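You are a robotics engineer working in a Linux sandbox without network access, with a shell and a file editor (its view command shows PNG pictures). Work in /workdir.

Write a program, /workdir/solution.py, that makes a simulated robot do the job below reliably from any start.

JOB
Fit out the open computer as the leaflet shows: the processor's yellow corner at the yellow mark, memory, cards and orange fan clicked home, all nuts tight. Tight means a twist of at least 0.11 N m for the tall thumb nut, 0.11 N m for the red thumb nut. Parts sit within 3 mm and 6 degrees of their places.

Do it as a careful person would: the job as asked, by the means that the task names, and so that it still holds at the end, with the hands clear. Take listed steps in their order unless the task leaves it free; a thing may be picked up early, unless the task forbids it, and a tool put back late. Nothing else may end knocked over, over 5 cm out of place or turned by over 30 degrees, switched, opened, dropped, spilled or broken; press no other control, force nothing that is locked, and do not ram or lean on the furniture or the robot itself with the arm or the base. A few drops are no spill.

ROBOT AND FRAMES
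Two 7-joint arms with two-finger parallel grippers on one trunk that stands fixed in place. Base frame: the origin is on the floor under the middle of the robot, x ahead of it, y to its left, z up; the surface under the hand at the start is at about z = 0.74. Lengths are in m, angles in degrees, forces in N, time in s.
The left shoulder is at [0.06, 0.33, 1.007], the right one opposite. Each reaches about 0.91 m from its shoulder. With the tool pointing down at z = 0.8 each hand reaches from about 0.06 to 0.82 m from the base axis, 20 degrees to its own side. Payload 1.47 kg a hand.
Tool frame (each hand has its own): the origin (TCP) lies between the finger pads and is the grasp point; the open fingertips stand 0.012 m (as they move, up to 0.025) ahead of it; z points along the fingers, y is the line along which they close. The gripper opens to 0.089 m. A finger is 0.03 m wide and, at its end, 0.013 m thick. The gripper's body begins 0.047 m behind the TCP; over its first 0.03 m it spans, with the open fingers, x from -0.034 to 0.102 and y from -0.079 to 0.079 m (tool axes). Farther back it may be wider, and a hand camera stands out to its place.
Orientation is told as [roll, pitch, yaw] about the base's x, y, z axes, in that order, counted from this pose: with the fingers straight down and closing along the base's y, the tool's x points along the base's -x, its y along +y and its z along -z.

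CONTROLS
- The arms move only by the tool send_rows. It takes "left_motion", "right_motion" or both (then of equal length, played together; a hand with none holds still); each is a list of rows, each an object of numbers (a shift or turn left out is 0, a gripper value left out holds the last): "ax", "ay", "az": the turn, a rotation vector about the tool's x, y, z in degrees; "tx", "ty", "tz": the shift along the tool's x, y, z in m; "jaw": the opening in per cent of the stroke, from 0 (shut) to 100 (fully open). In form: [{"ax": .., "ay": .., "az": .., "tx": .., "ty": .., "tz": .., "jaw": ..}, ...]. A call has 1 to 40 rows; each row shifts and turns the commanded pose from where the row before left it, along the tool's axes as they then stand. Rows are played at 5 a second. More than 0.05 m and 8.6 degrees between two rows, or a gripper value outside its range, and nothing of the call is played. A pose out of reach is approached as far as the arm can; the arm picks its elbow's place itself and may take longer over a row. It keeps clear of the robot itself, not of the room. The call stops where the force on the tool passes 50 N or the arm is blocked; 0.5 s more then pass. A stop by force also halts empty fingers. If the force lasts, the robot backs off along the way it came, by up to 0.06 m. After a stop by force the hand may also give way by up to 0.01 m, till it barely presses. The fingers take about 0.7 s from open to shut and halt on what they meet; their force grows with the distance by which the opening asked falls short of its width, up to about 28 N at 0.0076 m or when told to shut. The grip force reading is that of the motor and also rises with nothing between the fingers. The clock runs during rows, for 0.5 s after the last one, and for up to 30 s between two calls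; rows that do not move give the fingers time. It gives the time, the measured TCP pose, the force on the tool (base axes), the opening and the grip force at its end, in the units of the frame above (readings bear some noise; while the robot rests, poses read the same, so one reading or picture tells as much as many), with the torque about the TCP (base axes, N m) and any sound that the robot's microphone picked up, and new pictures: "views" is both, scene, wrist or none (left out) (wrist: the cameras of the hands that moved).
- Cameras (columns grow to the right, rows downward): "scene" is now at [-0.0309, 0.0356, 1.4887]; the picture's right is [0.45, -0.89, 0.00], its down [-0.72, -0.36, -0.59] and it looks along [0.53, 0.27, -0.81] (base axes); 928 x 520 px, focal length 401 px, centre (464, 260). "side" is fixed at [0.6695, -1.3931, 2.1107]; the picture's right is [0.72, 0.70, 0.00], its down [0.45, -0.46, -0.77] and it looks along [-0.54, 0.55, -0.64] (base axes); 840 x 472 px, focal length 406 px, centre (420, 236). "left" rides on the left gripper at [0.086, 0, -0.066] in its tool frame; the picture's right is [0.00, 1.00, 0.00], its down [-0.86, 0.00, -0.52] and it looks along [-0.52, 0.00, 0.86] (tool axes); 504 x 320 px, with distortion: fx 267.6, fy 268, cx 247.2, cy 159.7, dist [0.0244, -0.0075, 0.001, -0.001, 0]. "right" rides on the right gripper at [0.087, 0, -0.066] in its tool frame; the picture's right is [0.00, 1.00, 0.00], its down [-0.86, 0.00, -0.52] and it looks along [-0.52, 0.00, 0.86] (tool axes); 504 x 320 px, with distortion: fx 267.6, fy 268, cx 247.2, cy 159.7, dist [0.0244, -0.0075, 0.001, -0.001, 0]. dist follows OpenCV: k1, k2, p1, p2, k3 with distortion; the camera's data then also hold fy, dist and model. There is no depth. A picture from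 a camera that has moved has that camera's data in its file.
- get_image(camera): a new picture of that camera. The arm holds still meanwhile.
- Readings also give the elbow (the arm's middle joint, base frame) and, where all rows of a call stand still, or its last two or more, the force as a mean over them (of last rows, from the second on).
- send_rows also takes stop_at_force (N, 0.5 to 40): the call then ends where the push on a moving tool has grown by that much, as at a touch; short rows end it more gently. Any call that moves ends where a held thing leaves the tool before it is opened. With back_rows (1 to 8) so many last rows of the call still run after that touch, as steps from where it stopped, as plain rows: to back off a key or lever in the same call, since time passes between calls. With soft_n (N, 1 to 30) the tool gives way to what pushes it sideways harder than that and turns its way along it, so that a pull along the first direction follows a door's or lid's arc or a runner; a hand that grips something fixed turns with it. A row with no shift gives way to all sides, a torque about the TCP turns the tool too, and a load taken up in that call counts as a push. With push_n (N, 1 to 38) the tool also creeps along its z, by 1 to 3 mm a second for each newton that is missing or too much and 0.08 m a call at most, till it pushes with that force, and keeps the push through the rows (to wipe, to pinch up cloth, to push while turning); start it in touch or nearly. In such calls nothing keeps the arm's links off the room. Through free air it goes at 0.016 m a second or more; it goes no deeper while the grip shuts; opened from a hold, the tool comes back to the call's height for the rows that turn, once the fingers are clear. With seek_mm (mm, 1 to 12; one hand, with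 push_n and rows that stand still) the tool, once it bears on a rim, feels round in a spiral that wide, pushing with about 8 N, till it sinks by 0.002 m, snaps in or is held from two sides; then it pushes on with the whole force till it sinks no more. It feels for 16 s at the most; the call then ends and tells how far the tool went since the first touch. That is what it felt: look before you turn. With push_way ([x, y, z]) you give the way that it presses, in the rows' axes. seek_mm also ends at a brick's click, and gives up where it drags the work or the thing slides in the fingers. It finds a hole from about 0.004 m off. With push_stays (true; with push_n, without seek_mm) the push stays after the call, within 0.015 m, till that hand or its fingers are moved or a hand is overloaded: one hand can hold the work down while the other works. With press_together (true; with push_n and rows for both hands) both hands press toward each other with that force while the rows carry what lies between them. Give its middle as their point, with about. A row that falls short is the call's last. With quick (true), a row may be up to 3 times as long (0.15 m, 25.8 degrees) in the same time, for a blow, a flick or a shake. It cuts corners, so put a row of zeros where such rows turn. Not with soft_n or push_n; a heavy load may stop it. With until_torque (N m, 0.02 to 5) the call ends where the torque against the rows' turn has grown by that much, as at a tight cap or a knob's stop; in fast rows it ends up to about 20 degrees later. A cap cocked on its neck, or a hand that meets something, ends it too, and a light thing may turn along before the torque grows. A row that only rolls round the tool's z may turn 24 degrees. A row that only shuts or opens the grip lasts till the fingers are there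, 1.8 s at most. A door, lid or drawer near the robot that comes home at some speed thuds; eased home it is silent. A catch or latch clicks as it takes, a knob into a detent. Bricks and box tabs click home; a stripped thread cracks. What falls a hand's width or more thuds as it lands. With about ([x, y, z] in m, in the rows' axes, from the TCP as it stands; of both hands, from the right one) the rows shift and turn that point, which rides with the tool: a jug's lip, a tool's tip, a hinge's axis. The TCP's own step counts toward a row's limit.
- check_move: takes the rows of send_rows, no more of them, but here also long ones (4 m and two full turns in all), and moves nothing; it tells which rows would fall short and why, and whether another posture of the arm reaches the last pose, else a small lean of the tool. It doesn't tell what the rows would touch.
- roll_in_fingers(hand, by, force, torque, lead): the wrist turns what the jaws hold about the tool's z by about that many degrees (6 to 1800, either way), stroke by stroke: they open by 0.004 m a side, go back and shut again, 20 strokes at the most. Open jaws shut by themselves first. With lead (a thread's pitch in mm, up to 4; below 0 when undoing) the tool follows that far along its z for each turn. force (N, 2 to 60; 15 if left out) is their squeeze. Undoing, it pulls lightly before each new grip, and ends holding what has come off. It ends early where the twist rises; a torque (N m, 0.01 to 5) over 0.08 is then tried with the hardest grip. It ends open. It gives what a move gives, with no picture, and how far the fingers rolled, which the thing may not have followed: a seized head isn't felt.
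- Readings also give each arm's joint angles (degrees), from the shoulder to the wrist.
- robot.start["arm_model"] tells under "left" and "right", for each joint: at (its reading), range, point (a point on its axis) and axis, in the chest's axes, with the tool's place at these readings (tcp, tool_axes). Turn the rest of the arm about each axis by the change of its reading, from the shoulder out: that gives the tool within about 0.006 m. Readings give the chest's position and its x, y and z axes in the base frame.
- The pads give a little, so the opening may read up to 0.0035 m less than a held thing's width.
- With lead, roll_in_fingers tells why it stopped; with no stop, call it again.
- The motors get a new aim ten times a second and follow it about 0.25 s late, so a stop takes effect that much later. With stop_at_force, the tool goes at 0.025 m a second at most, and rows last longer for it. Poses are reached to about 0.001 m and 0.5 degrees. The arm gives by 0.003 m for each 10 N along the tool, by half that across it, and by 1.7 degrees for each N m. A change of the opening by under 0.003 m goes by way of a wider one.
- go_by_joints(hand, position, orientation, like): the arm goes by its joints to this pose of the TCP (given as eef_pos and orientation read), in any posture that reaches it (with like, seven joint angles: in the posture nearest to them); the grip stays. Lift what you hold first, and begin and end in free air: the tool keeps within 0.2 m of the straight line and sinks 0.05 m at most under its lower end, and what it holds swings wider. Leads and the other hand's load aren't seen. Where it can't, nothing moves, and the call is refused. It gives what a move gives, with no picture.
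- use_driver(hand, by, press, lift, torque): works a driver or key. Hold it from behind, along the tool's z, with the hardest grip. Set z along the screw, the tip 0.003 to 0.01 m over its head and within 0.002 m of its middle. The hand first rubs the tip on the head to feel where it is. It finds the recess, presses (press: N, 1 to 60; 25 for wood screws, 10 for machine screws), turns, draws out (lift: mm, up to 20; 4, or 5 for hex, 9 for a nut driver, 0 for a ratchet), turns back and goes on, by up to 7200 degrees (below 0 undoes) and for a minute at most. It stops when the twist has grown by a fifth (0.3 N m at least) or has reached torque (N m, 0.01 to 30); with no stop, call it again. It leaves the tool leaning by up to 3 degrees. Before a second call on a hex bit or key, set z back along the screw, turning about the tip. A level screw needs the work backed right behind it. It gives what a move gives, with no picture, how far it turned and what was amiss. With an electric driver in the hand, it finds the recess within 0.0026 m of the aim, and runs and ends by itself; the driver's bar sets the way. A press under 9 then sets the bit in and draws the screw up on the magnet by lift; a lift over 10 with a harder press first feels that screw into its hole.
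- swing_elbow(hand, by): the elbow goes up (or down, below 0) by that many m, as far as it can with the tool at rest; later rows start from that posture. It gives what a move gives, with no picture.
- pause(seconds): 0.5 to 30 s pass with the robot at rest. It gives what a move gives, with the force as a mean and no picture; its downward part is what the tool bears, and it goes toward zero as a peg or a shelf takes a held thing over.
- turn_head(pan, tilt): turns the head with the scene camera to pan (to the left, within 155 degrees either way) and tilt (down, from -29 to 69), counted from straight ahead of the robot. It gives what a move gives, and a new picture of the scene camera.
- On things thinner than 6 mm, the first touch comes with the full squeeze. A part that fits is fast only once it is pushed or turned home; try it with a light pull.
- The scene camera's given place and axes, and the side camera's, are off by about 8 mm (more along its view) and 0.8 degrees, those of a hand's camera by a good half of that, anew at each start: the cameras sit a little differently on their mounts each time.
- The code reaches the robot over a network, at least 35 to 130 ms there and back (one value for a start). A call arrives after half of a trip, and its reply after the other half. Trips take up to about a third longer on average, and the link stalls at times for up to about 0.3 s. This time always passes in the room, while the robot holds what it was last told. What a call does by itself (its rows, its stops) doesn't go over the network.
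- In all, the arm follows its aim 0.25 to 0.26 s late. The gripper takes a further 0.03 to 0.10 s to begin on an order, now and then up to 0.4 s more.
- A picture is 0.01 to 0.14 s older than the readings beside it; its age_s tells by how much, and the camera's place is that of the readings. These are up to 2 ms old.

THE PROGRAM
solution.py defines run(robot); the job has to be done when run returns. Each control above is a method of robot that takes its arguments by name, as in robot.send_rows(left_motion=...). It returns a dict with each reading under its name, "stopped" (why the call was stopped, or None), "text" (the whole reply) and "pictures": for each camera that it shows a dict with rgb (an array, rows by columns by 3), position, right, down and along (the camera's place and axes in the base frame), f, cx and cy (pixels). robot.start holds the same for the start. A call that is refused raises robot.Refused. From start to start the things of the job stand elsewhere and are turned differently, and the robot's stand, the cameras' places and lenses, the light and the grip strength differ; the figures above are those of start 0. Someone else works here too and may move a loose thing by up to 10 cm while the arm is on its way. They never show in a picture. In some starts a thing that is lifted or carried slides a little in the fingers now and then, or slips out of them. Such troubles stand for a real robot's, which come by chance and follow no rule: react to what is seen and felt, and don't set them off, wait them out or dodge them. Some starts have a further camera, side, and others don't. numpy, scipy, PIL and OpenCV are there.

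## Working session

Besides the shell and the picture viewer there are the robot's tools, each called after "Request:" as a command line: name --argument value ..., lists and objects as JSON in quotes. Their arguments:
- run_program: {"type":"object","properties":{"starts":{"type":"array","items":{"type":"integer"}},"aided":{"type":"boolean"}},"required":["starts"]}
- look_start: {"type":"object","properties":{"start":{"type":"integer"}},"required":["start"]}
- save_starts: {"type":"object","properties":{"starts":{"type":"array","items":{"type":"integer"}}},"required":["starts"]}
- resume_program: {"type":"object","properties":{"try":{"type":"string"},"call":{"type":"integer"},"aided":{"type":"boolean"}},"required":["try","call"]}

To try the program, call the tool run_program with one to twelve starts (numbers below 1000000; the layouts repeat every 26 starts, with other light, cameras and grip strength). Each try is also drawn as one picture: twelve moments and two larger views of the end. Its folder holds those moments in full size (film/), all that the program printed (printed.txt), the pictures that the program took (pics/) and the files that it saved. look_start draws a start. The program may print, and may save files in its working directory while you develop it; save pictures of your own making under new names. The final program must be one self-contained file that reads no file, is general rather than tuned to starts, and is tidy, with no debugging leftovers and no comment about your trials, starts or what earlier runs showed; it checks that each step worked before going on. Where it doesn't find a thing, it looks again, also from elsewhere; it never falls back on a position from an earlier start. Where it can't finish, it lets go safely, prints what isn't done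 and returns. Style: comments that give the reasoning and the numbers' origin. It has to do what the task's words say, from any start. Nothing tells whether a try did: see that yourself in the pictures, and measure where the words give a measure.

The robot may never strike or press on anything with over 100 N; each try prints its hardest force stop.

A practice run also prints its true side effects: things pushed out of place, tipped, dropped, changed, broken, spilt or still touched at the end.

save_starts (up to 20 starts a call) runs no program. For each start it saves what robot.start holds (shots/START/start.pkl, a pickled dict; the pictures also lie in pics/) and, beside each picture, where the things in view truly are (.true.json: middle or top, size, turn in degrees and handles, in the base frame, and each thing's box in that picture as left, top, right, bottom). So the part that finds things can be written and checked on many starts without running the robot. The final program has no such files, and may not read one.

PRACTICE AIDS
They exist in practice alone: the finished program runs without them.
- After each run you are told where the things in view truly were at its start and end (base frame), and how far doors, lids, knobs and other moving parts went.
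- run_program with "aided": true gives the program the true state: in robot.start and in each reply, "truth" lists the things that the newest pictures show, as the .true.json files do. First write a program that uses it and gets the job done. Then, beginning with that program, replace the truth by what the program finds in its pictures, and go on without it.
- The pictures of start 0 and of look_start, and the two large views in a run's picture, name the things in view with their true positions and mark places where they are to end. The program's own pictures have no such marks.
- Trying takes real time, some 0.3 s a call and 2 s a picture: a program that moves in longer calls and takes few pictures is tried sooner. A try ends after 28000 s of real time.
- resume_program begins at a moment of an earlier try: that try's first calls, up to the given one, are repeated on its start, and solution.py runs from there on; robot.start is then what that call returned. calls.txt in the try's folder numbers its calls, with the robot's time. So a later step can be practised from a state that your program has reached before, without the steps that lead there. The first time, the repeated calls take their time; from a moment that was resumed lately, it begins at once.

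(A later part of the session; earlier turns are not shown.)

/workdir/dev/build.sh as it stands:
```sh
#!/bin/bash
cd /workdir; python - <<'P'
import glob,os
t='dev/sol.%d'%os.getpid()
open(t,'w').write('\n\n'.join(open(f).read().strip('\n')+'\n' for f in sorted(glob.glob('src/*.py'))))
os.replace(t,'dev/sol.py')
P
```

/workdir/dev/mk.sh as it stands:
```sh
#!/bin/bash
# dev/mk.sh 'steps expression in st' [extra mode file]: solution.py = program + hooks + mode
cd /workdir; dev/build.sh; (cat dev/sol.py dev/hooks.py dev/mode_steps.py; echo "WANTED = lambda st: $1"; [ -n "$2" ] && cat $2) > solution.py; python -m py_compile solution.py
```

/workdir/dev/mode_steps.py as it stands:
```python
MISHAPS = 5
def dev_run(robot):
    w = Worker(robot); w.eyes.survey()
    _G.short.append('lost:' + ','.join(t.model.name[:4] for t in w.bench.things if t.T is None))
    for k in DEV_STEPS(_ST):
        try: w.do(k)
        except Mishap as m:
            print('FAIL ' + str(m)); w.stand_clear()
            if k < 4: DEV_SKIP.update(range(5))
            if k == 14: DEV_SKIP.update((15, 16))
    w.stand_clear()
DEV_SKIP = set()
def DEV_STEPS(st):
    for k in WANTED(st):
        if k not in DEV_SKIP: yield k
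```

```bash
cd /workdir && cat dev/hooks.py dev/brief.sh dev/lg.sh; cat dev/rp.py
```

```text
# ======================================================== development hooks (not in the final program)
import os, pickle, time, traceback, builtins
np.set_printoptions(precision=1, suppress=True, linewidth=200)
_ST = int(os.getcwd().rsplit('start', 1)[1].split('_')[0])
_LOG, _REC = open('log.txt', 'w'), open('rec.pkl', 'wb')
class _G: t = 0; calls = 0; truth = []; views = 0; depth = 0; met = []; bench = None; short = []; side = None
def _log(*a): builtins.print(f'{_G.t:6.1f} c{time.process_time():4.0f} #{_G.calls:<4}' + '  ' * _G.depth, *a, file=_LOG, flush=True)
def _rec(*a): pickle.dump(a, _REC); _REC.flush()
def print(*s):
    s = ' '.join(s)
    _log('PRINT', s)
    _G.short.append(f'[{_G.t:.0f} ' + s.split(': ', 1)[-1].replace('the ', '')[:60] + ']')
def _arr(s): return s.T, s.half, s.kind, s.paint
def _state():
    b = _G.bench
    return dict(things=[(t.model.name, t.T, t.hand and t.hand.name, t.seat, t.sure, t.last) for t in b.things], tviews=[[v.id for v in t.views] for t in b.things], x=b.x, y=b.y, room=_arr(b.room),
                mounts={h.name: h.mount.copy() for h in b.hands}, gains={h.name: h.gain.copy() for h in b.hands}, calls=_G.calls, t=_G.t,
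                hands={h.name: (h.aim, h.grip, MOUNT) for h in b.hands}, readings={k: v for k, v in b.left.readings.items() if k not in ('pictures', 'truth')})
def _versus(t):
    if t.T is None: return 'LOST'
    T = _G.bench.place(t); n = 'open computer case' if t.model is CASE else t.model.name
    c = [l for l in _G.truth if l['name'] == n]; tilt = angle(T[:3, 2], Z); yaw = np.degrees(np.arctan2(T[1, 0], T[0, 0]))
    if not c: return f'at {T[:3, 3]} yaw {yaw:.0f} tilt {tilt:.0f}'
    l = min(c, key=lambda l: norm(np.array(l['centre']) * 1e3 - T[:3, 3]))
    d = T[:3, 3] - np.array(l['centre']) * 1e3 + (47 * Z if t.model is CASE else 0)
    return f"err {d} yaw {yaw:.0f}/{l['yaw']:.0f} tilt {tilt:.0f}/{l['tilt']}" + (' BAD' if norm(d) > 3.2 else '')
class _Robot:
    def __init__(s, r): s.r, s.start, s.Refused = r, r.start, r.Refused
    def __getattr__(s, name):
        def call(**a):
            try: out = getattr(s.r, name)(**a)
            except s.Refused as e:
                _G.calls += 1; _log('REFUSED', name, str(e)[:100], np.array(a.get('position', 0)) * 1e3, np.array(a.get('orientation', 0)), np.array(a.get('like', 0)).round()); raise
            _G.calls += 1
            if name == 'get_image':
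                _G.truth = out.get('truth') or []; return out
            t0, _G.t = _G.t, out['time_s']
            h = a.get('hand') or ('left' if 'left_motion' in a else 'right'); rows = a.get(h + '_motion', [])
            what = ' '.join(f'{k}={v}' for k, v in a.items() if k in ('stop_at_force', 'push_n', 'seek_mm', 'soft_n', 'by', 'torque'))
            d = np.sum([[r.get(k, 0) for k in ('tx', 'ty', 'tz')] for r in rows], 0) * 1e3 if rows else ''
            jaw = [round(r['jaw'] * .89, 1) for r in rows if 'jaw' in r] or ''
            text = [x for x in out['text'].split('\n') if not x.startswith(('left joints', 'right joints', 'left_', 'right_', 'time_s', 'chest', 'head', 'truth', 'It is shown'))]
            _log('.', name[:2], h[0], len(rows) or '', d, jaw, what, '->', np.array(out[h + '_eef_pos']) * 1e3, np.array(out[h + '_orientation']), 'F', np.array(out[h + '_force']),
                 f"w{out[h + '_width'] * 1e3:.1f} dt{_G.t - t0:.1f}", 'STOP' if out['stopped'] else '', ' | '.join(text)[:260])
            return out
        return call
def _wrap(cls, name, before=None, after=None):
    f = getattr(cls, name)
    def g(self, *a, **k):
        if before: before(*a)
        _G.depth += 1
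        try: out = f(self, *a, **k)
        finally: _G.depth -= 1
        if after: after(out, *a)
        return out
    setattr(cls, name, g)
_fit = fit
def fit(*a, **k):
    out = _fit(*a, **k); _G.met.append(out); return out
_search = search
def search(model, *a):
    found, like, met = out = _search(model, *a)
    _log('search', model.name, f'like {like:.2f} met {met:.2f} gap {gap_of(found, _G.bench.known):.0f}', _versus(found)); return out
def _looked(v, hand):
    v.id = _G.views; _G.views += 1
    _rec('view', v.id, dict(hand=hand.name, tools={h.name: T.copy() for h, T in v.tools.items()}, grippers=_arr(v.grippers), focal=v.focal, centre=v.centre,
                            png=cv2.imencode('.png', v.rgb, [cv2.IMWRITE_PNG_COMPRESSION, 1])[1], truth=_G.truth, calls=_G.calls))
    _log('view', v.id, hand.name)
_ix = lambda t: _G.bench.things.index(t)
_tilt = lambda T: f'{angle(T[:3, 2], -Z):.0f}'
_wrap(Eyes, 'look', None, _looked)
def _locating(name):
    f = getattr(Eyes, name)
    def g(self, t, views, *a):
        _G.met = []; T0 = t.T; _rec(name, _ix(t), [v.id for v in views], a, _state())
        try: return f(self, t, views, *a)
        finally: _log(name, t.model.name, 'held' if t.hand else '', [v.id for v in views], 'met', ' '.join(f'{m[0] * 100:.0f}' for m in _G.met[-9:]), f'of {_G.met[-1][1] if _G.met else 0:.0f}',
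                      *(('moved', (t.T - T0)[:3, 3], turn_of(t.T @ inverse(T0))) if t.T is not None else ()), _versus(t))
    setattr(Eyes, name, g)
for _n in ('locate', 'locate_seated', 'locate_nut', 'measure'): _locating(_n)
_wrap(Eyes, 'identify', lambda views, wanted, near=None: (_rec('identify', [_ix(t) for t in wanted], [v.id for v in views], near, _state()), _log('identify', [v.id for v in views], near)))
_wrap(Eyes, 'inspect', lambda t: (_rec('inspect', _ix(t), _G.views, None, _state()), _log('INSPECT', t.model.name)), lambda out, t: _log('inspected', t.model.name, t.sure, _versus(t)))
_wrap(Eyes, 'survey', None, lambda out: _rec('surveyed', _state()))
def _act(s): _G.short.append(s); _log(s.upper()); _rec('act', s, _state())
_wrap(Worker, 'take', lambda h, t, g: (_act(('>' if t.hand else t.model.name[:4] + ':') + h.name[0].upper() + _tilt(_G.bench.place(t) @ g['T'])), _log('grip', g['T'][:3, 1:].T.ravel(), g['width'])))
_wrap(Worker, 'put_down', lambda h, p: _act('v' + _tilt(p @ inverse(h.load.T))))
_wrap(Worker, 'insert', lambda h, p: _act('i' + _tilt(_G.bench.case.T @ p @ inverse(h.load.T))))
_wrap(Worker, 'press', lambda *a: _act('press'))
_wrap(Worker, 'screw', lambda *a: _act('s'), lambda out, *a: _log('screwed', out))
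_wrap(Worker, 'unscrew', lambda *a: _act('unscrew'))
_wrap(Worker, 'recover', lambda *a: _log('RECOVER'))
_wrap(Worker, 'fit_part', lambda m, h: (_log('=====', m.name), _rec('step', m.name, _state())))
_wrap(Worker, 'is_home', None, lambda out, t, home: _log('is_home', out, *_G.worker.miss(t, home)))
_init = Worker.__init__
def _winit(self, robot): _init(self, robot); _G.bench, _G.worker = self.bench, self
Worker.__init__ = _winit
_run = run
def run(robot):
    robot = _Robot(robot)
    try: dev_run(robot)
    except Exception: _log(traceback.format_exc()); _G.short.append('EXC ' + ' | '.join(traceback.format_exc().strip().split('\n')[-4:])[-300:])
    if _G.bench: _rec('end', _state())
    builtins.print(f't {_G.t:.0f} cpu {time.process_time():.0f} views {_G.views}', ' '.join(_G.short)[:900])
def dev_run(robot): _run(robot)
#!/bin/bash
# brief.sh RUN t0 t1 [width]: only decisions, mishaps, stops that matter
/workdir/dev/lg.sh $1 $2 $3 400 | grep -v 'grip \[\|locate case \[\|RECOVER\| identify \| INSPECT' | grep -v '^[0-9]* \. \(se\|ro\).*dt[0-9.]* *$' | sed -E 's/ moved \[[^]]*\] \[[^]]*\]//; s/STOP stopped in row ([0-9]+) \((left|right) hand\)/row\1/; s/the (left|right) tool went since the first touch/went/' | uniq -f1 | cut -c1-${4:-160}
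#!/bin/bash
# lg.sh RUN from to [width]: compact log between robot times
awk -v a=$2 -v b=$3 '$1>=a && $1<=b' /workdir/runs/$1/log.txt | grep -v ' view [0-9]\| \. go' | sed -E 's/^ *([0-9]+)\.[0-9] c *[0-9]+ #[0-9]+ +/\1 /; s/stop_at_force=/saf/; s/ +/ /g; s/\[ /[/g; s/ \]/]/g; s/the force on the tool changed by as much as was asked.*/touch/; s/stopped: //; s/(left|right) joints allow[^]]*\]( \| )?//' | cut -c1-${4:-170}
"""offline replay of recorded tries"""
import sys; sys.path.insert(0,'/workdir/dev')
from fake import *
import glob
def events(run):
    f=open(glob.glob(f'/workdir/runs/{run}*/rec.pkl')[0] if not os.path.exists(f'/workdir/runs/{run}/rec.pkl') else f'/workdir/runs/{run}/rec.pkl','rb'); out=[]
    while True:
        try: out.append(pickle.load(f))
        except (EOFError,pickle.UnpicklingError): return out
class Try:
    def __init__(s,run):
        s.ev=events(run); s.raw={e[1]:e[2] for e in s.ev if e[0]=='view'}
        s.r=Fake(); s.w=Worker(s.r); s.b=s.w.bench; s.eyes=s.w.eyes; s.H=s.r.hands={h.name:h for h in s.b.hands}; s.cache={}
    def find(s,kind): return [e for e in s.ev if e[0]==kind]
    def restore(s,st):
        b=s.b; b.things=[]
        for n,T,h,seat,sure,last in st['things']:
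            m=MODELS[n] if n!='table' else Model('table',[box(CLOTH,st['x'],st['y'],(TABLE-25,TABLE))],1,loose=False)
            t=Thing(m,T); t.seat,t.sure,t.last=seat,sure,last; t.hand=h and s.H[h]; b.things.append(t)
        b.case,b.rack,b.leaflet=(next(t for t in b.things if t.model is m) for m in (CASE,RACK,LEAFLET))
        b.room=Bench(s.r).room; b.set_table(b.things.pop(0))
        b.left.readings.update(st['readings'])
        for n,h in s.H.items():
            h.mount[:]=st['mounts'][n]; h.gain[:]=st['gains'][n]; h.aim,h.grip,h.nominal=st['hands'][n]; h.mount[:]=MOUNT@inverse(h.nominal)@h.mount; h.load=next((t for t in b.things if t.hand is h),None)
            s.r.cmd[n]=h.aim; s.r.q[n]=h.joints; s.r.w[n]=h.width
        s.cache={}
        for t,ids in zip(b.things,st.get('tviews',[])): t.views=s.views(ids)
        return s
    def view(s,i):
        if i not in s.cache:
            d=s.raw[i]; v=View.__new__(View); v.hand=s.H[d['hand']]; v.tools={s.H[k]:T.copy() for k,T in d['tools'].items()}; v.grippers=Solids(*d['grippers']); v.tools[v.hand]=v.tools[v.hand]@v.hand.nominal@inverse(MOUNT)
            v.mount,v.gain,v.focal,v.centre=v.hand.mount,v.hand.gain,d['focal'],d['centre']; v.rgb=cv2.imdecode(d['png'],1); v.size=np.array(v.rgb.shape[1::-1]); v.truth=d['truth']; v.shift=np.zeros(3); v.id=i; s.cache[i]=v
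        return s.cache[i]
    def views(s,ids): return [s.view(i) for i in ids]
    def of(s,m): return [t for t in s.b.things if t.model is m]
    def show(s,ids,thing=None,pad=20,scale=3,cols=3,edges=True,out='/workdir/tmp/a.png'):
        sheet(s.crops(ids,thing,pad,scale,edges),cols,out,1,ids)
    def crops(s,ids,thing=None,pad=20,scale=3,edges=True):
        return [overlay(v,s.b.known,scale=scale,crop=thing and crop_of(v,thing,pad),edges=edges) for v in s.views(ids)]
def why(t,thing,home=None):
    """which test rejects the grips"""
    b=t.b; plan=Plan(b,thing.model,dict(STEPS)[thing.model] if home is None else home); g=plan.grips
    tools=thing.T@g['T']; tilt=angle(tools[:,:3,2],-Z)
    print(thing.model.name,'at',thing.T[:3,3],'grips',len(g),'finite onward',np.isfinite(plan.onward).sum(1),'finite inserts',np.isfinite(plan.inserts).sum(1),'min',plan.inserts.min(1))
    ok=np.flatnonzero(tilt<65); ex=np.array([np.maximum(h.arm.excess(tools)[0],h.arm.excess(shifted(tools,35*Z))[0]) for h in b.hands])
    others=[('room%d'%i,b.room[i:i+1]) for i in range(len(b.room))]+[(o.model.name,o.model.solids.at(o.T)) for o in b.known if o is not thing and not o.hand]
    rows=[]
    for k in ok:
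        gs=[(gaps(tools[k:k+1],g['width'][k],s)[0],n) for n,s in others]; rows.append((tilt[k],ex[:,k],min(gs),plan.onward[:,k],g['width'][k]))
    for r in sorted(rows,key=lambda r:r[0]+max(r[1].min(),0)+10*max(-r[2][0],0))[:8]: print('  tilt %.0f'%r[0],'excess',r[1].round(),'gap %.1f'%r[2][0],r[2][1],'onward',r[3].round(1),'w',r[4])
    return plan
```

```bash
cd /workdir && dev/mk.sh '(0,1)' && ls runs | tail -5 && df -h . | tail -1
```

```text
018_start0
018_start9
019_start295
019_start297
019_start299
/dev/vda        252G  3.4G   78G   5% /
```

Request:
run_program --starts '[312,313,314,316,317,318,319,322,324,325,327,328]' --aided true

```text
start 312: the program ran to its end; ended at 320 s after 140 calls; force stops 0; side effects: none; picture: runs/020_start312/film.png
truly, at the start (base frame, m): open computer case middle [0.466, 0.351, 0.787], turned -88.0 degrees; processor middle [0.58, -0.043, 0.754], turned 142.0 degrees; heat sink middle [0.534, 0.127, 0.757], turned -2.0 degrees; disk drive middle [0.556, 0.63, 0.787], turned -90.0 degrees; disk drive middle [0.598, 0.63, 0.787], turned -90.0 degrees; disk drive middle [0.64, 0.629, 0.787], turned -90.0 degrees; clamp bar middle [0.326, 0.658, 0.745], turned -90.0 degrees; case fan middle [0.421, 0.118, 0.77], turned -3.0 degrees; case fan middle [0.338, 0.039, 0.77], turned 56.0 degrees; power supply middle [0.446, -0.008, 0.781], turned 91.0 degrees; tall thumb nut middle [0.645, 0.259, 0.763], turned 115.0 degrees; tall thumb nut middle [0.609, 0.07, 0.763], turned 130.0 degrees; orange fan middle [0.554, 0.005, 0.749], turned -106.0 degrees; memory stick middle [0.388, 0.631, 0.768], turned 0.0 degrees; memory stick middle [0.43, 0.631, 0.768], turned 0.0 degrees; graphics card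 middle [0.508, 0.638, 0.784], turned -91.0 degrees
truly, at the end (base frame, m): open computer case middle [0.466, 0.351, 0.787], turned -88.0 degrees; processor middle [0.471, 0.433, 0.759], turned -90.0 degrees; heat sink middle [0.47, 0.43, 0.778], turned -88.0 degrees; disk drive middle [0.556, 0.63, 0.787], turned -90.0 degrees; disk drive middle [0.598, 0.63, 0.787], turned -90.0 degrees; disk drive middle [0.64, 0.629, 0.787], turned -90.0 degrees; clamp bar middle [0.326, 0.658, 0.745], turned -90.0 degrees; case fan middle [0.421, 0.118, 0.77], turned -3.0 degrees; case fan middle [0.338, 0.039, 0.77], turned 56.0 degrees; power supply middle [0.446, -0.008, 0.781], turned 91.0 degrees; tall thumb nut middle [0.645, 0.259, 0.763], turned 115.0 degrees; tall thumb nut middle [0.609, 0.07, 0.763], turned 130.0 degrees; orange fan middle [0.553, 0.006, 0.749], turned -107.0 degrees; memory stick middle [0.388, 0.631, 0.768], turned 0.0 degrees; memory stick middle [0.43, 0.631, 0.768], turned 0.0 degrees; graphics card middle [0.508, 0.638, 0.784], turned -91.0 degrees
t 320 cpu 174 views 54 lost: proc:L18 v48 proc:L0 i0 heat:L0 i0

start 313: the program ran to its end; ended at 303 s after 142 calls; force stops 0; side effects: none; picture: runs/020_start313/film.png
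truly, at the start (base frame, m): open computer case middle [0.526, 0.3, 0.787], turned -92.0 degrees; processor middle [0.678, -0.01, 0.748], turned 95.0 degrees; heat sink middle [0.553, 0.072, 0.757], turned 12.0 degrees; disk drive middle [0.608, 0.58, 0.787], turned -91.0 degrees; disk drive middle [0.65, 0.579, 0.787], turned -91.0 degrees; disk drive middle [0.692, 0.578, 0.787], turned -91.0 degrees; clamp bar middle [0.383, 0.603, 0.745], turned -90.0 degrees; case fan middle [0.412, 0.088, 0.77], turned -72.0 degrees; case fan middle [0.426, -0.021, 0.77], turned -74.0 degrees; power supply middle [0.527, -0.096, 0.781], turned 98.0 degrees; tall thumb nut middle [0.664, 0.092, 0.763], turned 115.0 degrees; tall thumb nut middle [0.666, 0.041, 0.763], turned 26.0 degrees; orange fan middle [0.612, -0.05, 0.749], turned -94.0 degrees; memory stick middle [0.44, 0.584, 0.768], turned -1.0 degrees; memory stick middle [0.482, 0.583, 0.768], turned -1.0 degrees; graphics card middle [0.582, 0.707, 0.748], turned 180.0 degrees
truly, at the end (base frame, m): open computer case middle [0.526, 0.3, 0.787], turned -92.0 degrees; processor middle [0.448, 0.033, 0.742], turned 0.0 degrees; heat sink middle [0.553, 0.072, 0.757], turned 12.0 degrees; disk drive middle [0.608, 0.58, 0.787], turned -91.0 degrees; disk drive middle [0.65, 0.579, 0.787], turned -91.0 degrees; disk drive middle [0.692, 0.578, 0.787], turned -91.0 degrees; clamp bar middle [0.383, 0.603, 0.745], turned -90.0 degrees; case fan middle [0.412, 0.088, 0.77], turned -72.0 degrees; case fan middle [0.426, -0.021, 0.77], turned -74.0 degrees; power supply middle [0.527, -0.096, 0.781], turned 98.0 degrees; tall thumb nut middle [0.664, 0.092, 0.763], turned 115.0 degrees; tall thumb nut middle [0.666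, 0.041, 0.763], turned 27.0 degrees; orange fan middle [0.616, -0.05, 0.749], turned -95.0 degrees; memory stick middle [0.44, 0.584, 0.768], turned -1.0 degrees; memory stick middle [0.482, 0.583, 0.768], turned -1.0 degrees; graphics card middle [0.582, 0.707, 0.748], turned 180.0 degrees
t 303 cpu 179 views 57 lost: proc:L14 [174 fingers met something before they were round processor] proc:L16 [197 fingers met something before they were round processor] proc:L16 [222 fingers met something before they were round processor] proc:L16 [247 fingers met something before they were round processor] proc:L22 v0 [295 processor slipped out of fingers] [301 FAIL processor could not be put in]

start 314: the program ran to its end; ended at 74 s after 36 calls; force stops 0; side effects: none; picture: runs/020_start314/film.png
truly, at the start (base frame, m): open computer case middle [0.57, 0.279, 0.787], turned -90.0 degrees; processor middle [0.657, -0.027, 0.761], turned 115.0 degrees; heat sink middle [0.623, 0.063, 0.757], turned -4.0 degrees; disk drive middle [0.671, 0.597, 0.787], turned -85.0 degrees; disk drive middle [0.713, 0.601, 0.787], turned -85.0 degrees; disk drive middle [0.755, 0.604, 0.787], turned -85.0 degrees; clamp bar middle [0.435, 0.585, 0.745], turned 96.0 degrees; case fan middle [0.442, 0.06, 0.77], turned 24.0 degrees; case fan middle [0.52, 0.026, 0.77], turned -6.0 degrees; power supply middle [0.461, -0.07, 0.781], turned 96.0 degrees; tall thumb nut middle [0.748, 0.131, 0.773], turned 35.0 degrees; tall thumb nut middle [0.877, -0.01, 0.763], turned 26.0 degrees; orange fan middle [0.63, -0.03, 0.749], turned -137.0 degrees; memory stick middle [0.504, 0.584, 0.768], turned 5.0 degrees; memory stick middle [0.546, 0.587, 0.768], turned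 5.0 degrees; graphics card middle [0.622, 0.601, 0.784], turned -85.0 degrees
truly, at the end (base frame, m): open computer case middle [0.57, 0.279, 0.787], turned -90.0 degrees; processor middle [0.657, -0.027, 0.761], turned 115.0 degrees; heat sink middle [0.623, 0.063, 0.757], turned -4.0 degrees; disk drive middle [0.671, 0.597, 0.787], turned -85.0 degrees; disk drive middle [0.713, 0.601, 0.787], turned -85.0 degrees; disk drive middle [0.755, 0.604, 0.787], turned -85.0 degrees; clamp bar middle [0.435, 0.585, 0.745], turned 96.0 degrees; case fan middle [0.442, 0.06, 0.77], turned 24.0 degrees; case fan middle [0.52, 0.026, 0.77], turned -6.0 degrees; power supply middle [0.461, -0.07, 0.781], turned 96.0 degrees; tall thumb nut middle [0.877, -0.01, 0.763], turned 26.0 degrees; orange fan middle [0.63, -0.03, 0.749], turned -137.0 degrees; memory stick middle [0.504, 0.584, 0.768], turned 5.0 degrees; memory stick middle [0.546, 0.587, 0.768], turned 5.0 degrees; graphics card middle [0.622, 0.601, 0.784], turned -85.0 degrees; network card middle [0.58, 0.603, 0.784], turned -85.0 degrees

start 316: the program ran to its end; ended at 390 s after 195 calls; force stops 0; side effects: none; picture: runs/020_start316/film.png
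truly, at the start (base frame, m): open computer case middle [0.464, 0.252, 0.787], turned -95.0 degrees; processor middle [0.584, -0.115, 0.754], turned -171.0 degrees; heat sink middle [0.537, 0.02, 0.757], turned -9.0 degrees; disk drive middle [0.561, 0.546, 0.787], turned -95.0 degrees; disk drive middle [0.603, 0.543, 0.787], turned -95.0 degrees; disk drive middle [0.645, 0.539, 0.787], turned -95.0 degrees; clamp bar middle [0.334, 0.557, 0.745], turned -101.0 degrees; case fan middle [0.355, 0.019, 0.77], turned -81.0 degrees; case fan middle [0.342, -0.04, 0.77], turned -93.0 degrees; power supply middle [0.448, -0.147, 0.781], turned -66.0 degrees; tall thumb nut middle [0.644, 0.141, 0.763], turned 72.0 degrees; tall thumb nut middle [0.646, -0.021, 0.773], turned 85.0 degrees; orange fan middle [0.563, -0.075, 0.749], turned -86.0 degrees; memory stick middle [0.394, 0.56, 0.768], turned -5.0 degrees; memory stick middle [0.436, 0.557, 0.768], turned -5.0 degrees; graphics card middle [0.564, 0.674, 0.748], turned -162.0 degrees
truly, at the end (base frame, m): open computer case middle [0.464, 0.252, 0.787], turned -95.0 degrees; processor middle [0.478, 0.331, 0.757], turned -95.0 degrees; heat sink middle [0.479, 0.332, 0.777], turned 85.0 degrees; disk drive middle [0.561, 0.546, 0.787], turned -95.0 degrees; disk drive middle [0.603, 0.543, 0.787], turned -95.0 degrees; disk drive middle [0.645, 0.539, 0.787], turned -95.0 degrees; clamp bar middle [0.334, 0.557, 0.745], turned -101.0 degrees; case fan middle [0.355, 0.019, 0.77], turned -81.0 degrees; case fan middle [0.342, -0.04, 0.77], turned -93.0 degrees; power supply middle [0.448, -0.147, 0.781], turned -66.0 degrees; tall thumb nut middle [0.644, 0.141, 0.763], turned 72.0 degrees; tall thumb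 nut middle [0.646, -0.021, 0.773], turned 85.0 degrees; orange fan middle [0.563, -0.075, 0.749], turned -86.0 degrees; memory stick middle [0.394, 0.56, 0.768], turned -5.0 degrees; memory stick middle [0.436, 0.557, 0.768], turned -5.0 degrees; graphics card middle [0.564, 0.674, 0.748], turned -162.0 degrees
t 390 cpu 198 views 78 lost:proc proc:R9 v29 proc:L0 i1 press heat:L0 i0

start 317: the program ran to its end; ended at 488 s after 243 calls; force stops 0; side effects: none; picture: runs/020_start317/film.png
truly, at the start (base frame, m): open computer case middle [0.425, 0.289, 0.787], turned -90.0 degrees; processor middle [0.65, -0.079, 0.749], turned -162.0 degrees; heat sink middle [0.446, -0.007, 0.757], turned 0.0 degrees; disk drive middle [0.525, 0.623, 0.787], turned -89.0 degrees; disk drive middle [0.567, 0.624, 0.787], turned -89.0 degrees; disk drive middle [0.609, 0.625, 0.787], turned -89.0 degrees; clamp bar middle [0.283, 0.571, 0.745], turned -92.0 degrees; case fan middle [0.284, 0.025, 0.77], turned -8.0 degrees; case fan middle [0.371, 0.091, 0.77], turned 100.0 degrees; power supply middle [0.376, -0.073, 0.781], turned -1.0 degrees; tall thumb nut middle [0.495, 0.091, 0.763], turned -96.0 degrees; tall thumb nut middle [0.709, 0.138, 0.763], turned -37.0 degrees; orange fan middle [0.523, -0.098, 0.749], turned 120.0 degrees; memory stick middle [0.357, 0.619, 0.768], turned 1.0 degrees; memory stick middle [0.399, 0.62, 0.768], turned 1.0 degrees; graphics card middle [0.476, 0.629, 0.784], turned -89.0 degrees
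truly, at the end (base frame, m): open computer case middle [0.425, 0.29, 0.787], turned -90.0 degrees; heat sink middle [0.434, 0.37, 0.777], turned -90.0 degrees; disk drive middle [0.525, 0.623, 0.787], turned -89.0 degrees; disk drive middle [0.567, 0.624, 0.787], turned -89.0 degrees; disk drive middle [0.609, 0.625, 0.787], turned -89.0 degrees; clamp bar middle [0.283, 0.571, 0.745], turned -92.0 degrees; case fan middle [0.284, 0.025, 0.77], turned -8.0 degrees; case fan middle [0.371, 0.091, 0.77], turned 100.0 degrees; power supply middle [0.376, -0.073, 0.781], turned -1.0 degrees; tall thumb nut middle [0.495, 0.091, 0.763], turned -96.0 degrees; tall thumb nut middle [0.709, 0.138, 0.763], turned -37.0 degrees; orange fan middle [0.523, -0.098, 0.749], turned 120.0 degrees; memory stick middle [0.357, 0.619, 0.768], turned 1.0 degrees; memory stick middle [0.399, 0.62, 0.768], turned 1.0 degrees; red thumb nut middle [0.674, 0.062, 0.75], turned 39.0 degrees; red thumb nut middle [0.616, -0.007, 0.76], turned -90.0 degrees
t 488 cpu 259 views 95 lost:proc proc:R4 v15 proc:L0 [302 processor slipped out of fingers] proc:L0 [348 processor slipped out of fingers] proc:L0 [384 fingers met something before they were round processor] proc:L0 i0 heat:L0 i0

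start 318: the program ran to its end; ended at 700 s after 415 calls; force stops 0; side effects: none; picture: runs/020_start318/film.png
truly, at the start (base frame, m): open computer case middle [0.487, 0.242, 0.787], turned -90.0 degrees; processor middle [0.562, -0.141, 0.758], turned 148.0 degrees; heat sink middle [0.489, -0.008, 0.757], turned 0.0 degrees; disk drive middle [0.57, 0.529, 0.787], turned -85.0 degrees; disk drive middle [0.612, 0.533, 0.787], turned -85.0 degrees; disk drive middle [0.653, 0.536, 0.787], turned -85.0 degrees; clamp bar middle [0.33, 0.498, 0.745], turned 84.0 degrees; case fan middle [0.347, 0.017, 0.77], turned -81.0 degrees; case fan middle [0.373, -0.033, 0.77], turned -90.0 degrees; power supply middle [0.387, -0.148, 0.781], turned 57.0 degrees; tall thumb nut middle [0.773, 0.073, 0.763], turned 93.0 degrees; tall thumb nut middle [0.581, -0.019, 0.763], turned 36.0 degrees; orange fan middle [0.547, -0.103, 0.749], turned -101.0 degrees; memory stick middle [0.403, 0.513, 0.768], turned 5.0 degrees; memory stick middle [0.444, 0.517, 0.768], turned 5.0 degrees; graphics card middle [0.521, 0.532, 0.784], turned -85.0 degrees
truly, at the end (base frame, m): open computer case middle [0.487, 0.242, 0.787], turned -90.0 degrees; processor middle [0.562, -0.141, 0.758], turned 148.0 degrees; heat sink middle [0.489, -0.008, 0.757], turned 0.0 degrees; disk drive middle [0.57, 0.529, 0.787], turned -85.0 degrees; disk drive middle [0.612, 0.533, 0.787], turned -85.0 degrees; disk drive middle [0.653, 0.536, 0.787], turned -85.0 degrees; clamp bar middle [0.33, 0.498, 0.745], turned 84.0 degrees; case fan middle [0.347, 0.017, 0.77], turned -81.0 degrees; case fan middle [0.373, -0.033, 0.77], turned -90.0 degrees; power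 supply middle [0.387, -0.148, 0.781], turned 57.0 degrees; tall thumb nut middle [0.773, 0.073, 0.763], turned 93.0 degrees; tall thumb nut middle [0.581, -0.019, 0.763], turned 36.0 degrees; orange fan middle [0.547, -0.103, 0.749], turned -101.0 degrees; memory stick middle [0.403, 0.513, 0.768], turned 5.0 degrees; memory stick middle [0.444, 0.517, 0.768], turned 5.0 degrees; graphics card middle [0.521, 0.532, 0.784], turned -85.0 degrees
t 700 cpu 324 views 203 lost:proc [192 processor is nowhere to be seen] [246 processor is nowhere to be seen] [385 processor is nowhere to be seen] [458 processor is nowhere to be seen] [690 processor is nowhere to be seen] [690 FAIL processor could not be put in]

start 319: the program ran to its end; ended at 333 s after 141 calls; force stops 0; side effects: none; picture: runs/020_start319/film.png
truly, at the start (base frame, m): open computer case middle [0.516, 0.26, 0.787], turned -86.0 degrees; processor middle [0.806, -0.097, 0.742], turned 139.0 degrees; heat sink middle [0.564, 0.003, 0.757], turned -6.0 degrees; disk drive middle [0.603, 0.544, 0.787], turned -88.0 degrees; disk drive middle [0.645, 0.546, 0.787], turned -88.0 degrees; disk drive middle [0.687, 0.547, 0.787], turned -88.0 degrees; clamp bar middle [0.389, 0.594, 0.745], turned -89.0 degrees; case fan middle [0.413, 0.017, 0.77], turned 44.0 degrees; case fan middle [0.401, -0.057, 0.77], turned -96.0 degrees; power supply middle [0.493, -0.151, 0.781], turned 70.0 degrees; tall thumb nut middle [0.701, 0.154, 0.763], turned -23.0 degrees; tall thumb nut middle [0.896, 0.083, 0.763], turned -168.0 degrees; orange fan middle [0.592, -0.105, 0.749], turned -75.0 degrees; memory stick middle [0.435, 0.539, 0.768], turned 2.0 degrees; memory stick middle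 [0.477, 0.541, 0.768], turned 2.0 degrees; graphics card middle [0.554, 0.551, 0.784], turned -88.0 degrees
truly, at the end (base frame, m): open computer case middle [0.516, 0.26, 0.787], turned -86.0 degrees; heat sink middle [0.518, 0.341, 0.777], turned -85.0 degrees; disk drive middle [0.603, 0.544, 0.787], turned -88.0 degrees; disk drive middle [0.645, 0.546, 0.787], turned -88.0 degrees; disk drive middle [0.687, 0.547, 0.787], turned -88.0 degrees; clamp bar middle [0.389, 0.594, 0.745], turned -89.0 degrees; case fan middle [0.413, 0.017, 0.77], turned 44.0 degrees; case fan middle [0.401, -0.057, 0.77], turned -96.0 degrees; power supply middle [0.493, -0.151, 0.781], turned 70.0 degrees; tall thumb nut middle [0.701, 0.154, 0.763], turned -23.0 degrees; tall thumb nut middle [0.896, 0.083, 0.763], turned -168.0 degrees; orange fan middle [0.592, -0.105, 0.749], turned -75.0 degrees; memory stick middle [0.435, 0.539, 0.768], turned 2.0 degrees; memory stick middle [0.477, 0.541, 0.768], turned 2.0 degrees; graphics card middle [0.554, 0.551, 0.784], turned -88.0 degrees; network card middle [0.512, 0.555, 0.784], turned -88.0 degrees
t 333 cpu 172 views 54 lost: proc:R45 v45 proc:L0 i1 heat:L0 i0

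start 322: the program ran to its end; ended at 367 s after 184 calls; force stops 0; side effects: none; picture: runs/020_start322/film.png
truly, at the start (base frame, m): open computer case middle [0.434, 0.297, 0.787], turned -90.0 degrees; processor middle [0.651, -0.064, 0.748], turned 180.0 degrees; heat sink middle [0.735, 0.009, 0.757], turned 2.0 degrees; disk drive middle [0.515, 0.567, 0.787], turned -91.0 degrees; disk drive middle [0.558, 0.567, 0.787], turned -91.0 degrees; disk drive middle [0.599, 0.566, 0.787], turned -91.0 degrees; clamp bar middle [0.28, 0.548, 0.745], turned -83.0 degrees; case fan middle [0.456, 0.069, 0.77], turned 139.0 degrees; power supply middle [0.355, -0.04, 0.781], turned -8.0 degrees; tall thumb nut middle [0.615, 0.12, 0.773], turned -90.0 degrees; tall thumb nut middle [0.543, 0.029, 0.763], turned -175.0 degrees; orange fan middle [0.507, -0.037, 0.749], turned -99.0 degrees; memory stick middle [0.347, 0.569, 0.768], turned -1.0 degrees; memory stick middle [0.389, 0.569, 0.768], turned -1.0 degrees; graphics card middle [0.503, 0.663, 0.755], turned 1.0 degrees; network card middle [0.452, 0.568, 0.764], turned -62.0 degrees
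truly, at the end (base frame, m): open computer case middle [0.434, 0.297, 0.787], turned -90.0 degrees; heat sink middle [0.442, 0.378, 0.777], turned -90.0 degrees; disk drive middle [0.515, 0.567, 0.787], turned -91.0 degrees; disk drive middle [0.558, 0.567, 0.787], turned -91.0 degrees; disk drive middle [0.599, 0.566, 0.787], turned -91.0 degrees; clamp bar middle [0.28, 0.548, 0.745], turned -83.0 degrees; case fan middle [0.456, 0.069, 0.77], turned 139.0 degrees; case fan middle [0.341, 0.033, 0.77], turned -113.0 degrees; power supply middle [0.355, -0.04, 0.781], turned -8.0 degrees; tall thumb nut middle [0.615, 0.12, 0.773], turned -90.0 degrees; tall thumb nut middle [0.543, 0.029, 0.763], turned -175.0 degrees; orange fan middle [0.507, -0.037, 0.749], turned -99.0 degrees; memory stick middle [0.389, 0.569, 0.768], turned -1.0 degrees; graphics card middle [0.503, 0.663, 0.755], turned 1.0 degrees; network card middle [0.452, 0.568, 0.764], turned -62.0 degrees; red thumb nut middle [0.614, -0.006, 0.76], turned -90.0 degrees
t 367 cpu 190 views 72 lost:proc proc:R2 v16 proc:L0 i2 heat:L15 i15

start 324: the program ran to its end; ended at 319 s after 147 calls; force stops 0; side effects: none; picture: runs/020_start324/film.png
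truly, at the start (base frame, m): open computer case middle [0.516, 0.297, 0.787], turned -96.0 degrees; processor middle [0.71, -0.1, 0.742], turned 180.0 degrees; heat sink middle [0.85, 0.075, 0.757], turned 82.0 degrees; disk drive middle [0.618, 0.585, 0.787], turned -94.0 degrees; disk drive middle [0.66, 0.582, 0.787], turned -94.0 degrees; disk drive middle [0.702, 0.579, 0.787], turned -94.0 degrees; clamp bar middle [0.392, 0.585, 0.745], turned -81.0 degrees; case fan middle [0.409, 0.081, 0.77], turned -102.0 degrees; case fan middle [0.489, 0.082, 0.77], turned -85.0 degrees; power supply middle [0.433, -0.054, 0.781], turned -163.0 degrees; tall thumb nut middle [0.706, 0.129, 0.773], turned -138.0 degrees; tall thumb nut middle [0.575, 0.081, 0.763], turned 26.0 degrees; orange fan middle [0.584, -0.011, 0.749], turned -134.0 degrees; memory stick middle [0.451, 0.598, 0.768], turned -4.0 degrees; memory stick middle [0.492, 0.595, 0.768], turned -4.0 degrees; graphics card middle [0.57, 0.597, 0.784], turned -94.0 degrees
truly, at the end (base frame, m): open computer case middle [0.516, 0.297, 0.787], turned -96.0 degrees; heat sink middle [0.85, 0.075, 0.757], turned 82.0 degrees; disk drive middle [0.618, 0.585, 0.787], turned -94.0 degrees; disk drive middle [0.66, 0.582, 0.787], turned -94.0 degrees; disk drive middle [0.702, 0.579, 0.787], turned -94.0 degrees; case fan middle [0.409, 0.081, 0.77], turned -102.0 degrees; case fan middle [0.489, 0.082, 0.77], turned -85.0 degrees; power supply middle [0.433, -0.054, 0.781], turned -163.0 degrees; tall thumb nut middle [0.706, 0.129, 0.773], turned -138.0 degrees; tall thumb nut middle [0.575, 0.081, 0.763], turned 26.0 degrees; orange fan middle [0.584, -0.011, 0.749], turned -134.0 degrees; graphics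 card middle [0.57, 0.597, 0.784], turned -94.0 degrees; network card middle [0.529, 0.605, 0.784], turned -94.0 degrees; red thumb nut middle [0.624, 0.089, 0.75], turned -47.0 degrees; red thumb nut middle [0.823, -0.044, 0.75], turned -111.0 degrees; green lead middle [0.442, -0.37, 0.742]
t 319 cpu 175 views 59 lost: proc:R0 v0 proc:L0 i0 [273 there is no way to grip heat sink] [284 there is no way to grip heat sink] [295 there is no way to grip heat sink] [305 there is no way to grip heat sink] [316 there is no way to grip heat sink] [316 FAIL heat sink could not be put in]

start 325: the program ran to its end; ended at 361 s after 180 calls; force stops 0; side effects: none; picture: runs/020_start325/film.png
truly, at the start (base frame, m): open computer case middle [0.428, 0.24, 0.787], turned -90.0 degrees; processor middle [0.677, -0.123, 0.742], turned -134.0 degrees; heat sink middle [0.505, 0.029, 0.757], turned -1.0 degrees; disk drive middle [0.517, 0.522, 0.787], turned -84.0 degrees; disk drive middle [0.559, 0.526, 0.787], turned -84.0 degrees; disk drive middle [0.601, 0.53, 0.787], turned -84.0 degrees; clamp bar middle [0.288, 0.549, 0.745], turned -92.0 degrees; case fan middle [0.394, 0.004, 0.77], turned -95.0 degrees; case fan middle [0.377, -0.074, 0.77], turned 163.0 degrees; power supply middle [0.497, -0.158, 0.781], turned -3.0 degrees; tall thumb nut middle [0.637, 0.083, 0.773], turned -33.0 degrees; tall thumb nut middle [0.615, -0.014, 0.773], turned -90.0 degrees; orange fan middle [0.488, -0.063, 0.749], turned -15.0 degrees; memory stick middle [0.392, 0.508, 0.768], turned 6.0 degrees; graphics card middle [0.468, 0.524, 0.784], turned -84.0 degrees; network card middle [0.426, 0.525, 0.784], turned -84.0 degrees
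truly, at the end (base frame, m): open computer case middle [0.428, 0.24, 0.787], turned -90.0 degrees; heat sink middle [0.437, 0.32, 0.777], turned 90.0 degrees; disk drive middle [0.517, 0.522, 0.787], turned -84.0 degrees; disk drive middle [0.559, 0.526, 0.787], turned -84.0 degrees; disk drive middle [0.601, 0.53, 0.787], turned -84.0 degrees; clamp bar middle [0.288, 0.549, 0.745], turned -92.0 degrees; case fan middle [0.394, 0.004, 0.77], turned -95.0 degrees; case fan middle [0.378, -0.074, 0.77], turned 162.0 degrees; power supply middle [0.497, -0.158, 0.781], turned -3.0 degrees; tall thumb nut middle [0.637, 0.083, 0.773], turned -33.0 degrees; tall thumb nut middle [0.615, -0.014, 0.773], turned -90.0 degrees; orange fan middle [0.488, -0.063, 0.749], turned -15.0 degrees; graphics card middle [0.468, 0.524, 0.784], turned -84.0 degrees; network card middle [0.426, 0.525, 0.784], turned -84.0 degrees; red thumb nut middle [0.608, 0.041, 0.76], turned 29.0 degrees; red thumb nut middle [0.753, 0.02, 0.75], turned -166.0 degrees
t 361 cpu 187 views 60 lost: proc:R0 v1 proc:L0 i2 heat:L0 i0 press

start 327: the program ran to its end; ended at 278 s after 134 calls; force stops 0; side effects: none; picture: runs/020_start327/film.png
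truly, at the start (base frame, m): open computer case middle [0.461, 0.251, 0.787], turned -87.0 degrees; processor middle [0.539, -0.095, 0.761], turned 46.0 degrees; heat sink middle [0.559, -0.005, 0.757], turned -163.0 degrees; disk drive middle [0.555, 0.545, 0.787], turned -89.0 degrees; disk drive middle [0.597, 0.546, 0.787], turned -89.0 degrees; disk drive middle [0.639, 0.546, 0.787], turned -89.0 degrees; clamp bar middle [0.337, 0.502, 0.745], turned -84.0 degrees; case fan middle [0.448, -0.029, 0.77], turned -95.0 degrees; case fan middle [0.423, 0.019, 0.77], turned -92.0 degrees; power supply middle [0.402, -0.147, 0.781], turned -64.0 degrees; tall thumb nut middle [0.644, 0.241, 0.763], turned -40.0 degrees; tall thumb nut middle [0.717, -0.074, 0.763], turned 119.0 degrees; orange fan middle [0.513, -0.103, 0.749], turned -171.0 degrees; memory stick middle [0.387, 0.542, 0.768], turned 1.0 degrees; memory stick middle [0.429, 0.543, 0.768], turned 1.0 degrees; graphics card middle [0.529, 0.681, 0.748], turned 160.0 degrees
truly, at the end (base frame, m): open computer case middle [0.461, 0.251, 0.787], turned -87.0 degrees; processor middle [0.465, 0.332, 0.757], turned -87.0 degrees; heat sink middle [0.465, 0.333, 0.777], turned -87.0 degrees; disk drive middle [0.555, 0.545, 0.787], turned -89.0 degrees; disk drive middle [0.597, 0.546, 0.787], turned -89.0 degrees; disk drive middle [0.639, 0.546, 0.787], turned -89.0 degrees; clamp bar middle [0.337, 0.502, 0.745], turned -84.0 degrees; case fan middle [0.448, -0.029, 0.77], turned -95.0 degrees; case fan middle [0.423, 0.019, 0.77], turned -92.0 degrees; power supply middle [0.402, -0.147, 0.781], turned -64.0 degrees; tall thumb nut middle [0.644, 0.241, 0.763], turned -40.0 degrees; tall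 thumb nut middle [0.717, -0.074, 0.763], turned 119.0 degrees; orange fan middle [0.517, -0.107, 0.749], turned -171.0 degrees; memory stick middle [0.387, 0.542, 0.768], turned 1.0 degrees; memory stick middle [0.429, 0.543, 0.768], turned 1.0 degrees; graphics card middle [0.529, 0.681, 0.748], turned 160.0 degrees
t 278 cpu 181 views 53 lost: proc:L0 i1 press heat:L0 i0

start 328: the program ran to its end; ended at 257 s after 118 calls; force stops 0; side effects: none; picture: runs/020_start328/film.png
truly, at the start (base frame, m): open computer case middle [0.469, 0.306, 0.787], turned -96.0 degrees; processor middle [0.581, -0.077, 0.761], turned 59.0 degrees; heat sink middle [0.557, 0.054, 0.757], turned 27.0 degrees; disk drive middle [0.565, 0.58, 0.787], turned -90.0 degrees; disk drive middle [0.607, 0.58, 0.787], turned -90.0 degrees; disk drive middle [0.649, 0.58, 0.787], turned -90.0 degrees; clamp bar middle [0.341, 0.7, 0.745], turned 104.0 degrees; case fan middle [0.436, 0.072, 0.77], turned -79.0 degrees; case fan middle [0.359, 0.034, 0.77], turned -89.0 degrees; power supply middle [0.399, -0.036, 0.781], turned -176.0 degrees; tall thumb nut middle [0.656, 0.192, 0.763], turned -18.0 degrees; tall thumb nut middle [0.654, 0.001, 0.773], turned 179.0 degrees; orange fan middle [0.565, -0.068, 0.749], turned 125.0 degrees; memory stick middle [0.397, 0.58, 0.768], turned 0.0 degrees; memory stick middle [0.439, 0.58, 0.768], turned 0.0 degrees; graphics card middle [0.516, 0.588, 0.784], turned -90.0 degrees
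truly, at the end (base frame, m): open computer case middle [0.469, 0.306, 0.787], turned -96.0 degrees; processor middle [0.486, 0.385, 0.757], turned -96.0 degrees; heat sink middle [0.486, 0.385, 0.777], turned 84.0 degrees; disk drive middle [0.565, 0.58, 0.787], turned -90.0 degrees; disk drive middle [0.607, 0.58, 0.787], turned -90.0 degrees; disk drive middle [0.649, 0.58, 0.787], turned -90.0 degrees; clamp bar middle [0.341, 0.7, 0.745], turned 104.0 degrees; case fan middle [0.436, 0.072, 0.77], turned -79.0 degrees; case fan middle [0.359, 0.034, 0.77], turned -89.0 degrees; power supply middle [0.399, -0.036, 0.781], turned -176.0 degrees; tall thumb nut middle [0.656, 0.192, 0.763], turned -18.0 degrees; tall thumb nut middle [0.654, 0.001, 0.773], turned 179.0 degrees; orange fan middle [0.573, -0.073, 0.749], turned 125.0 degrees; memory stick middle [0.397, 0.58, 0.768], turned 0.0 degrees; memory stick middle [0.439, 0.58, 0.768], turned 0.0 degrees; graphics card middle [0.516, 0.588, 0.784], turned -90.0 degrees
t 257 cpu 190 views 47 lost: proc:L0 i0 heat:L0 i0
```

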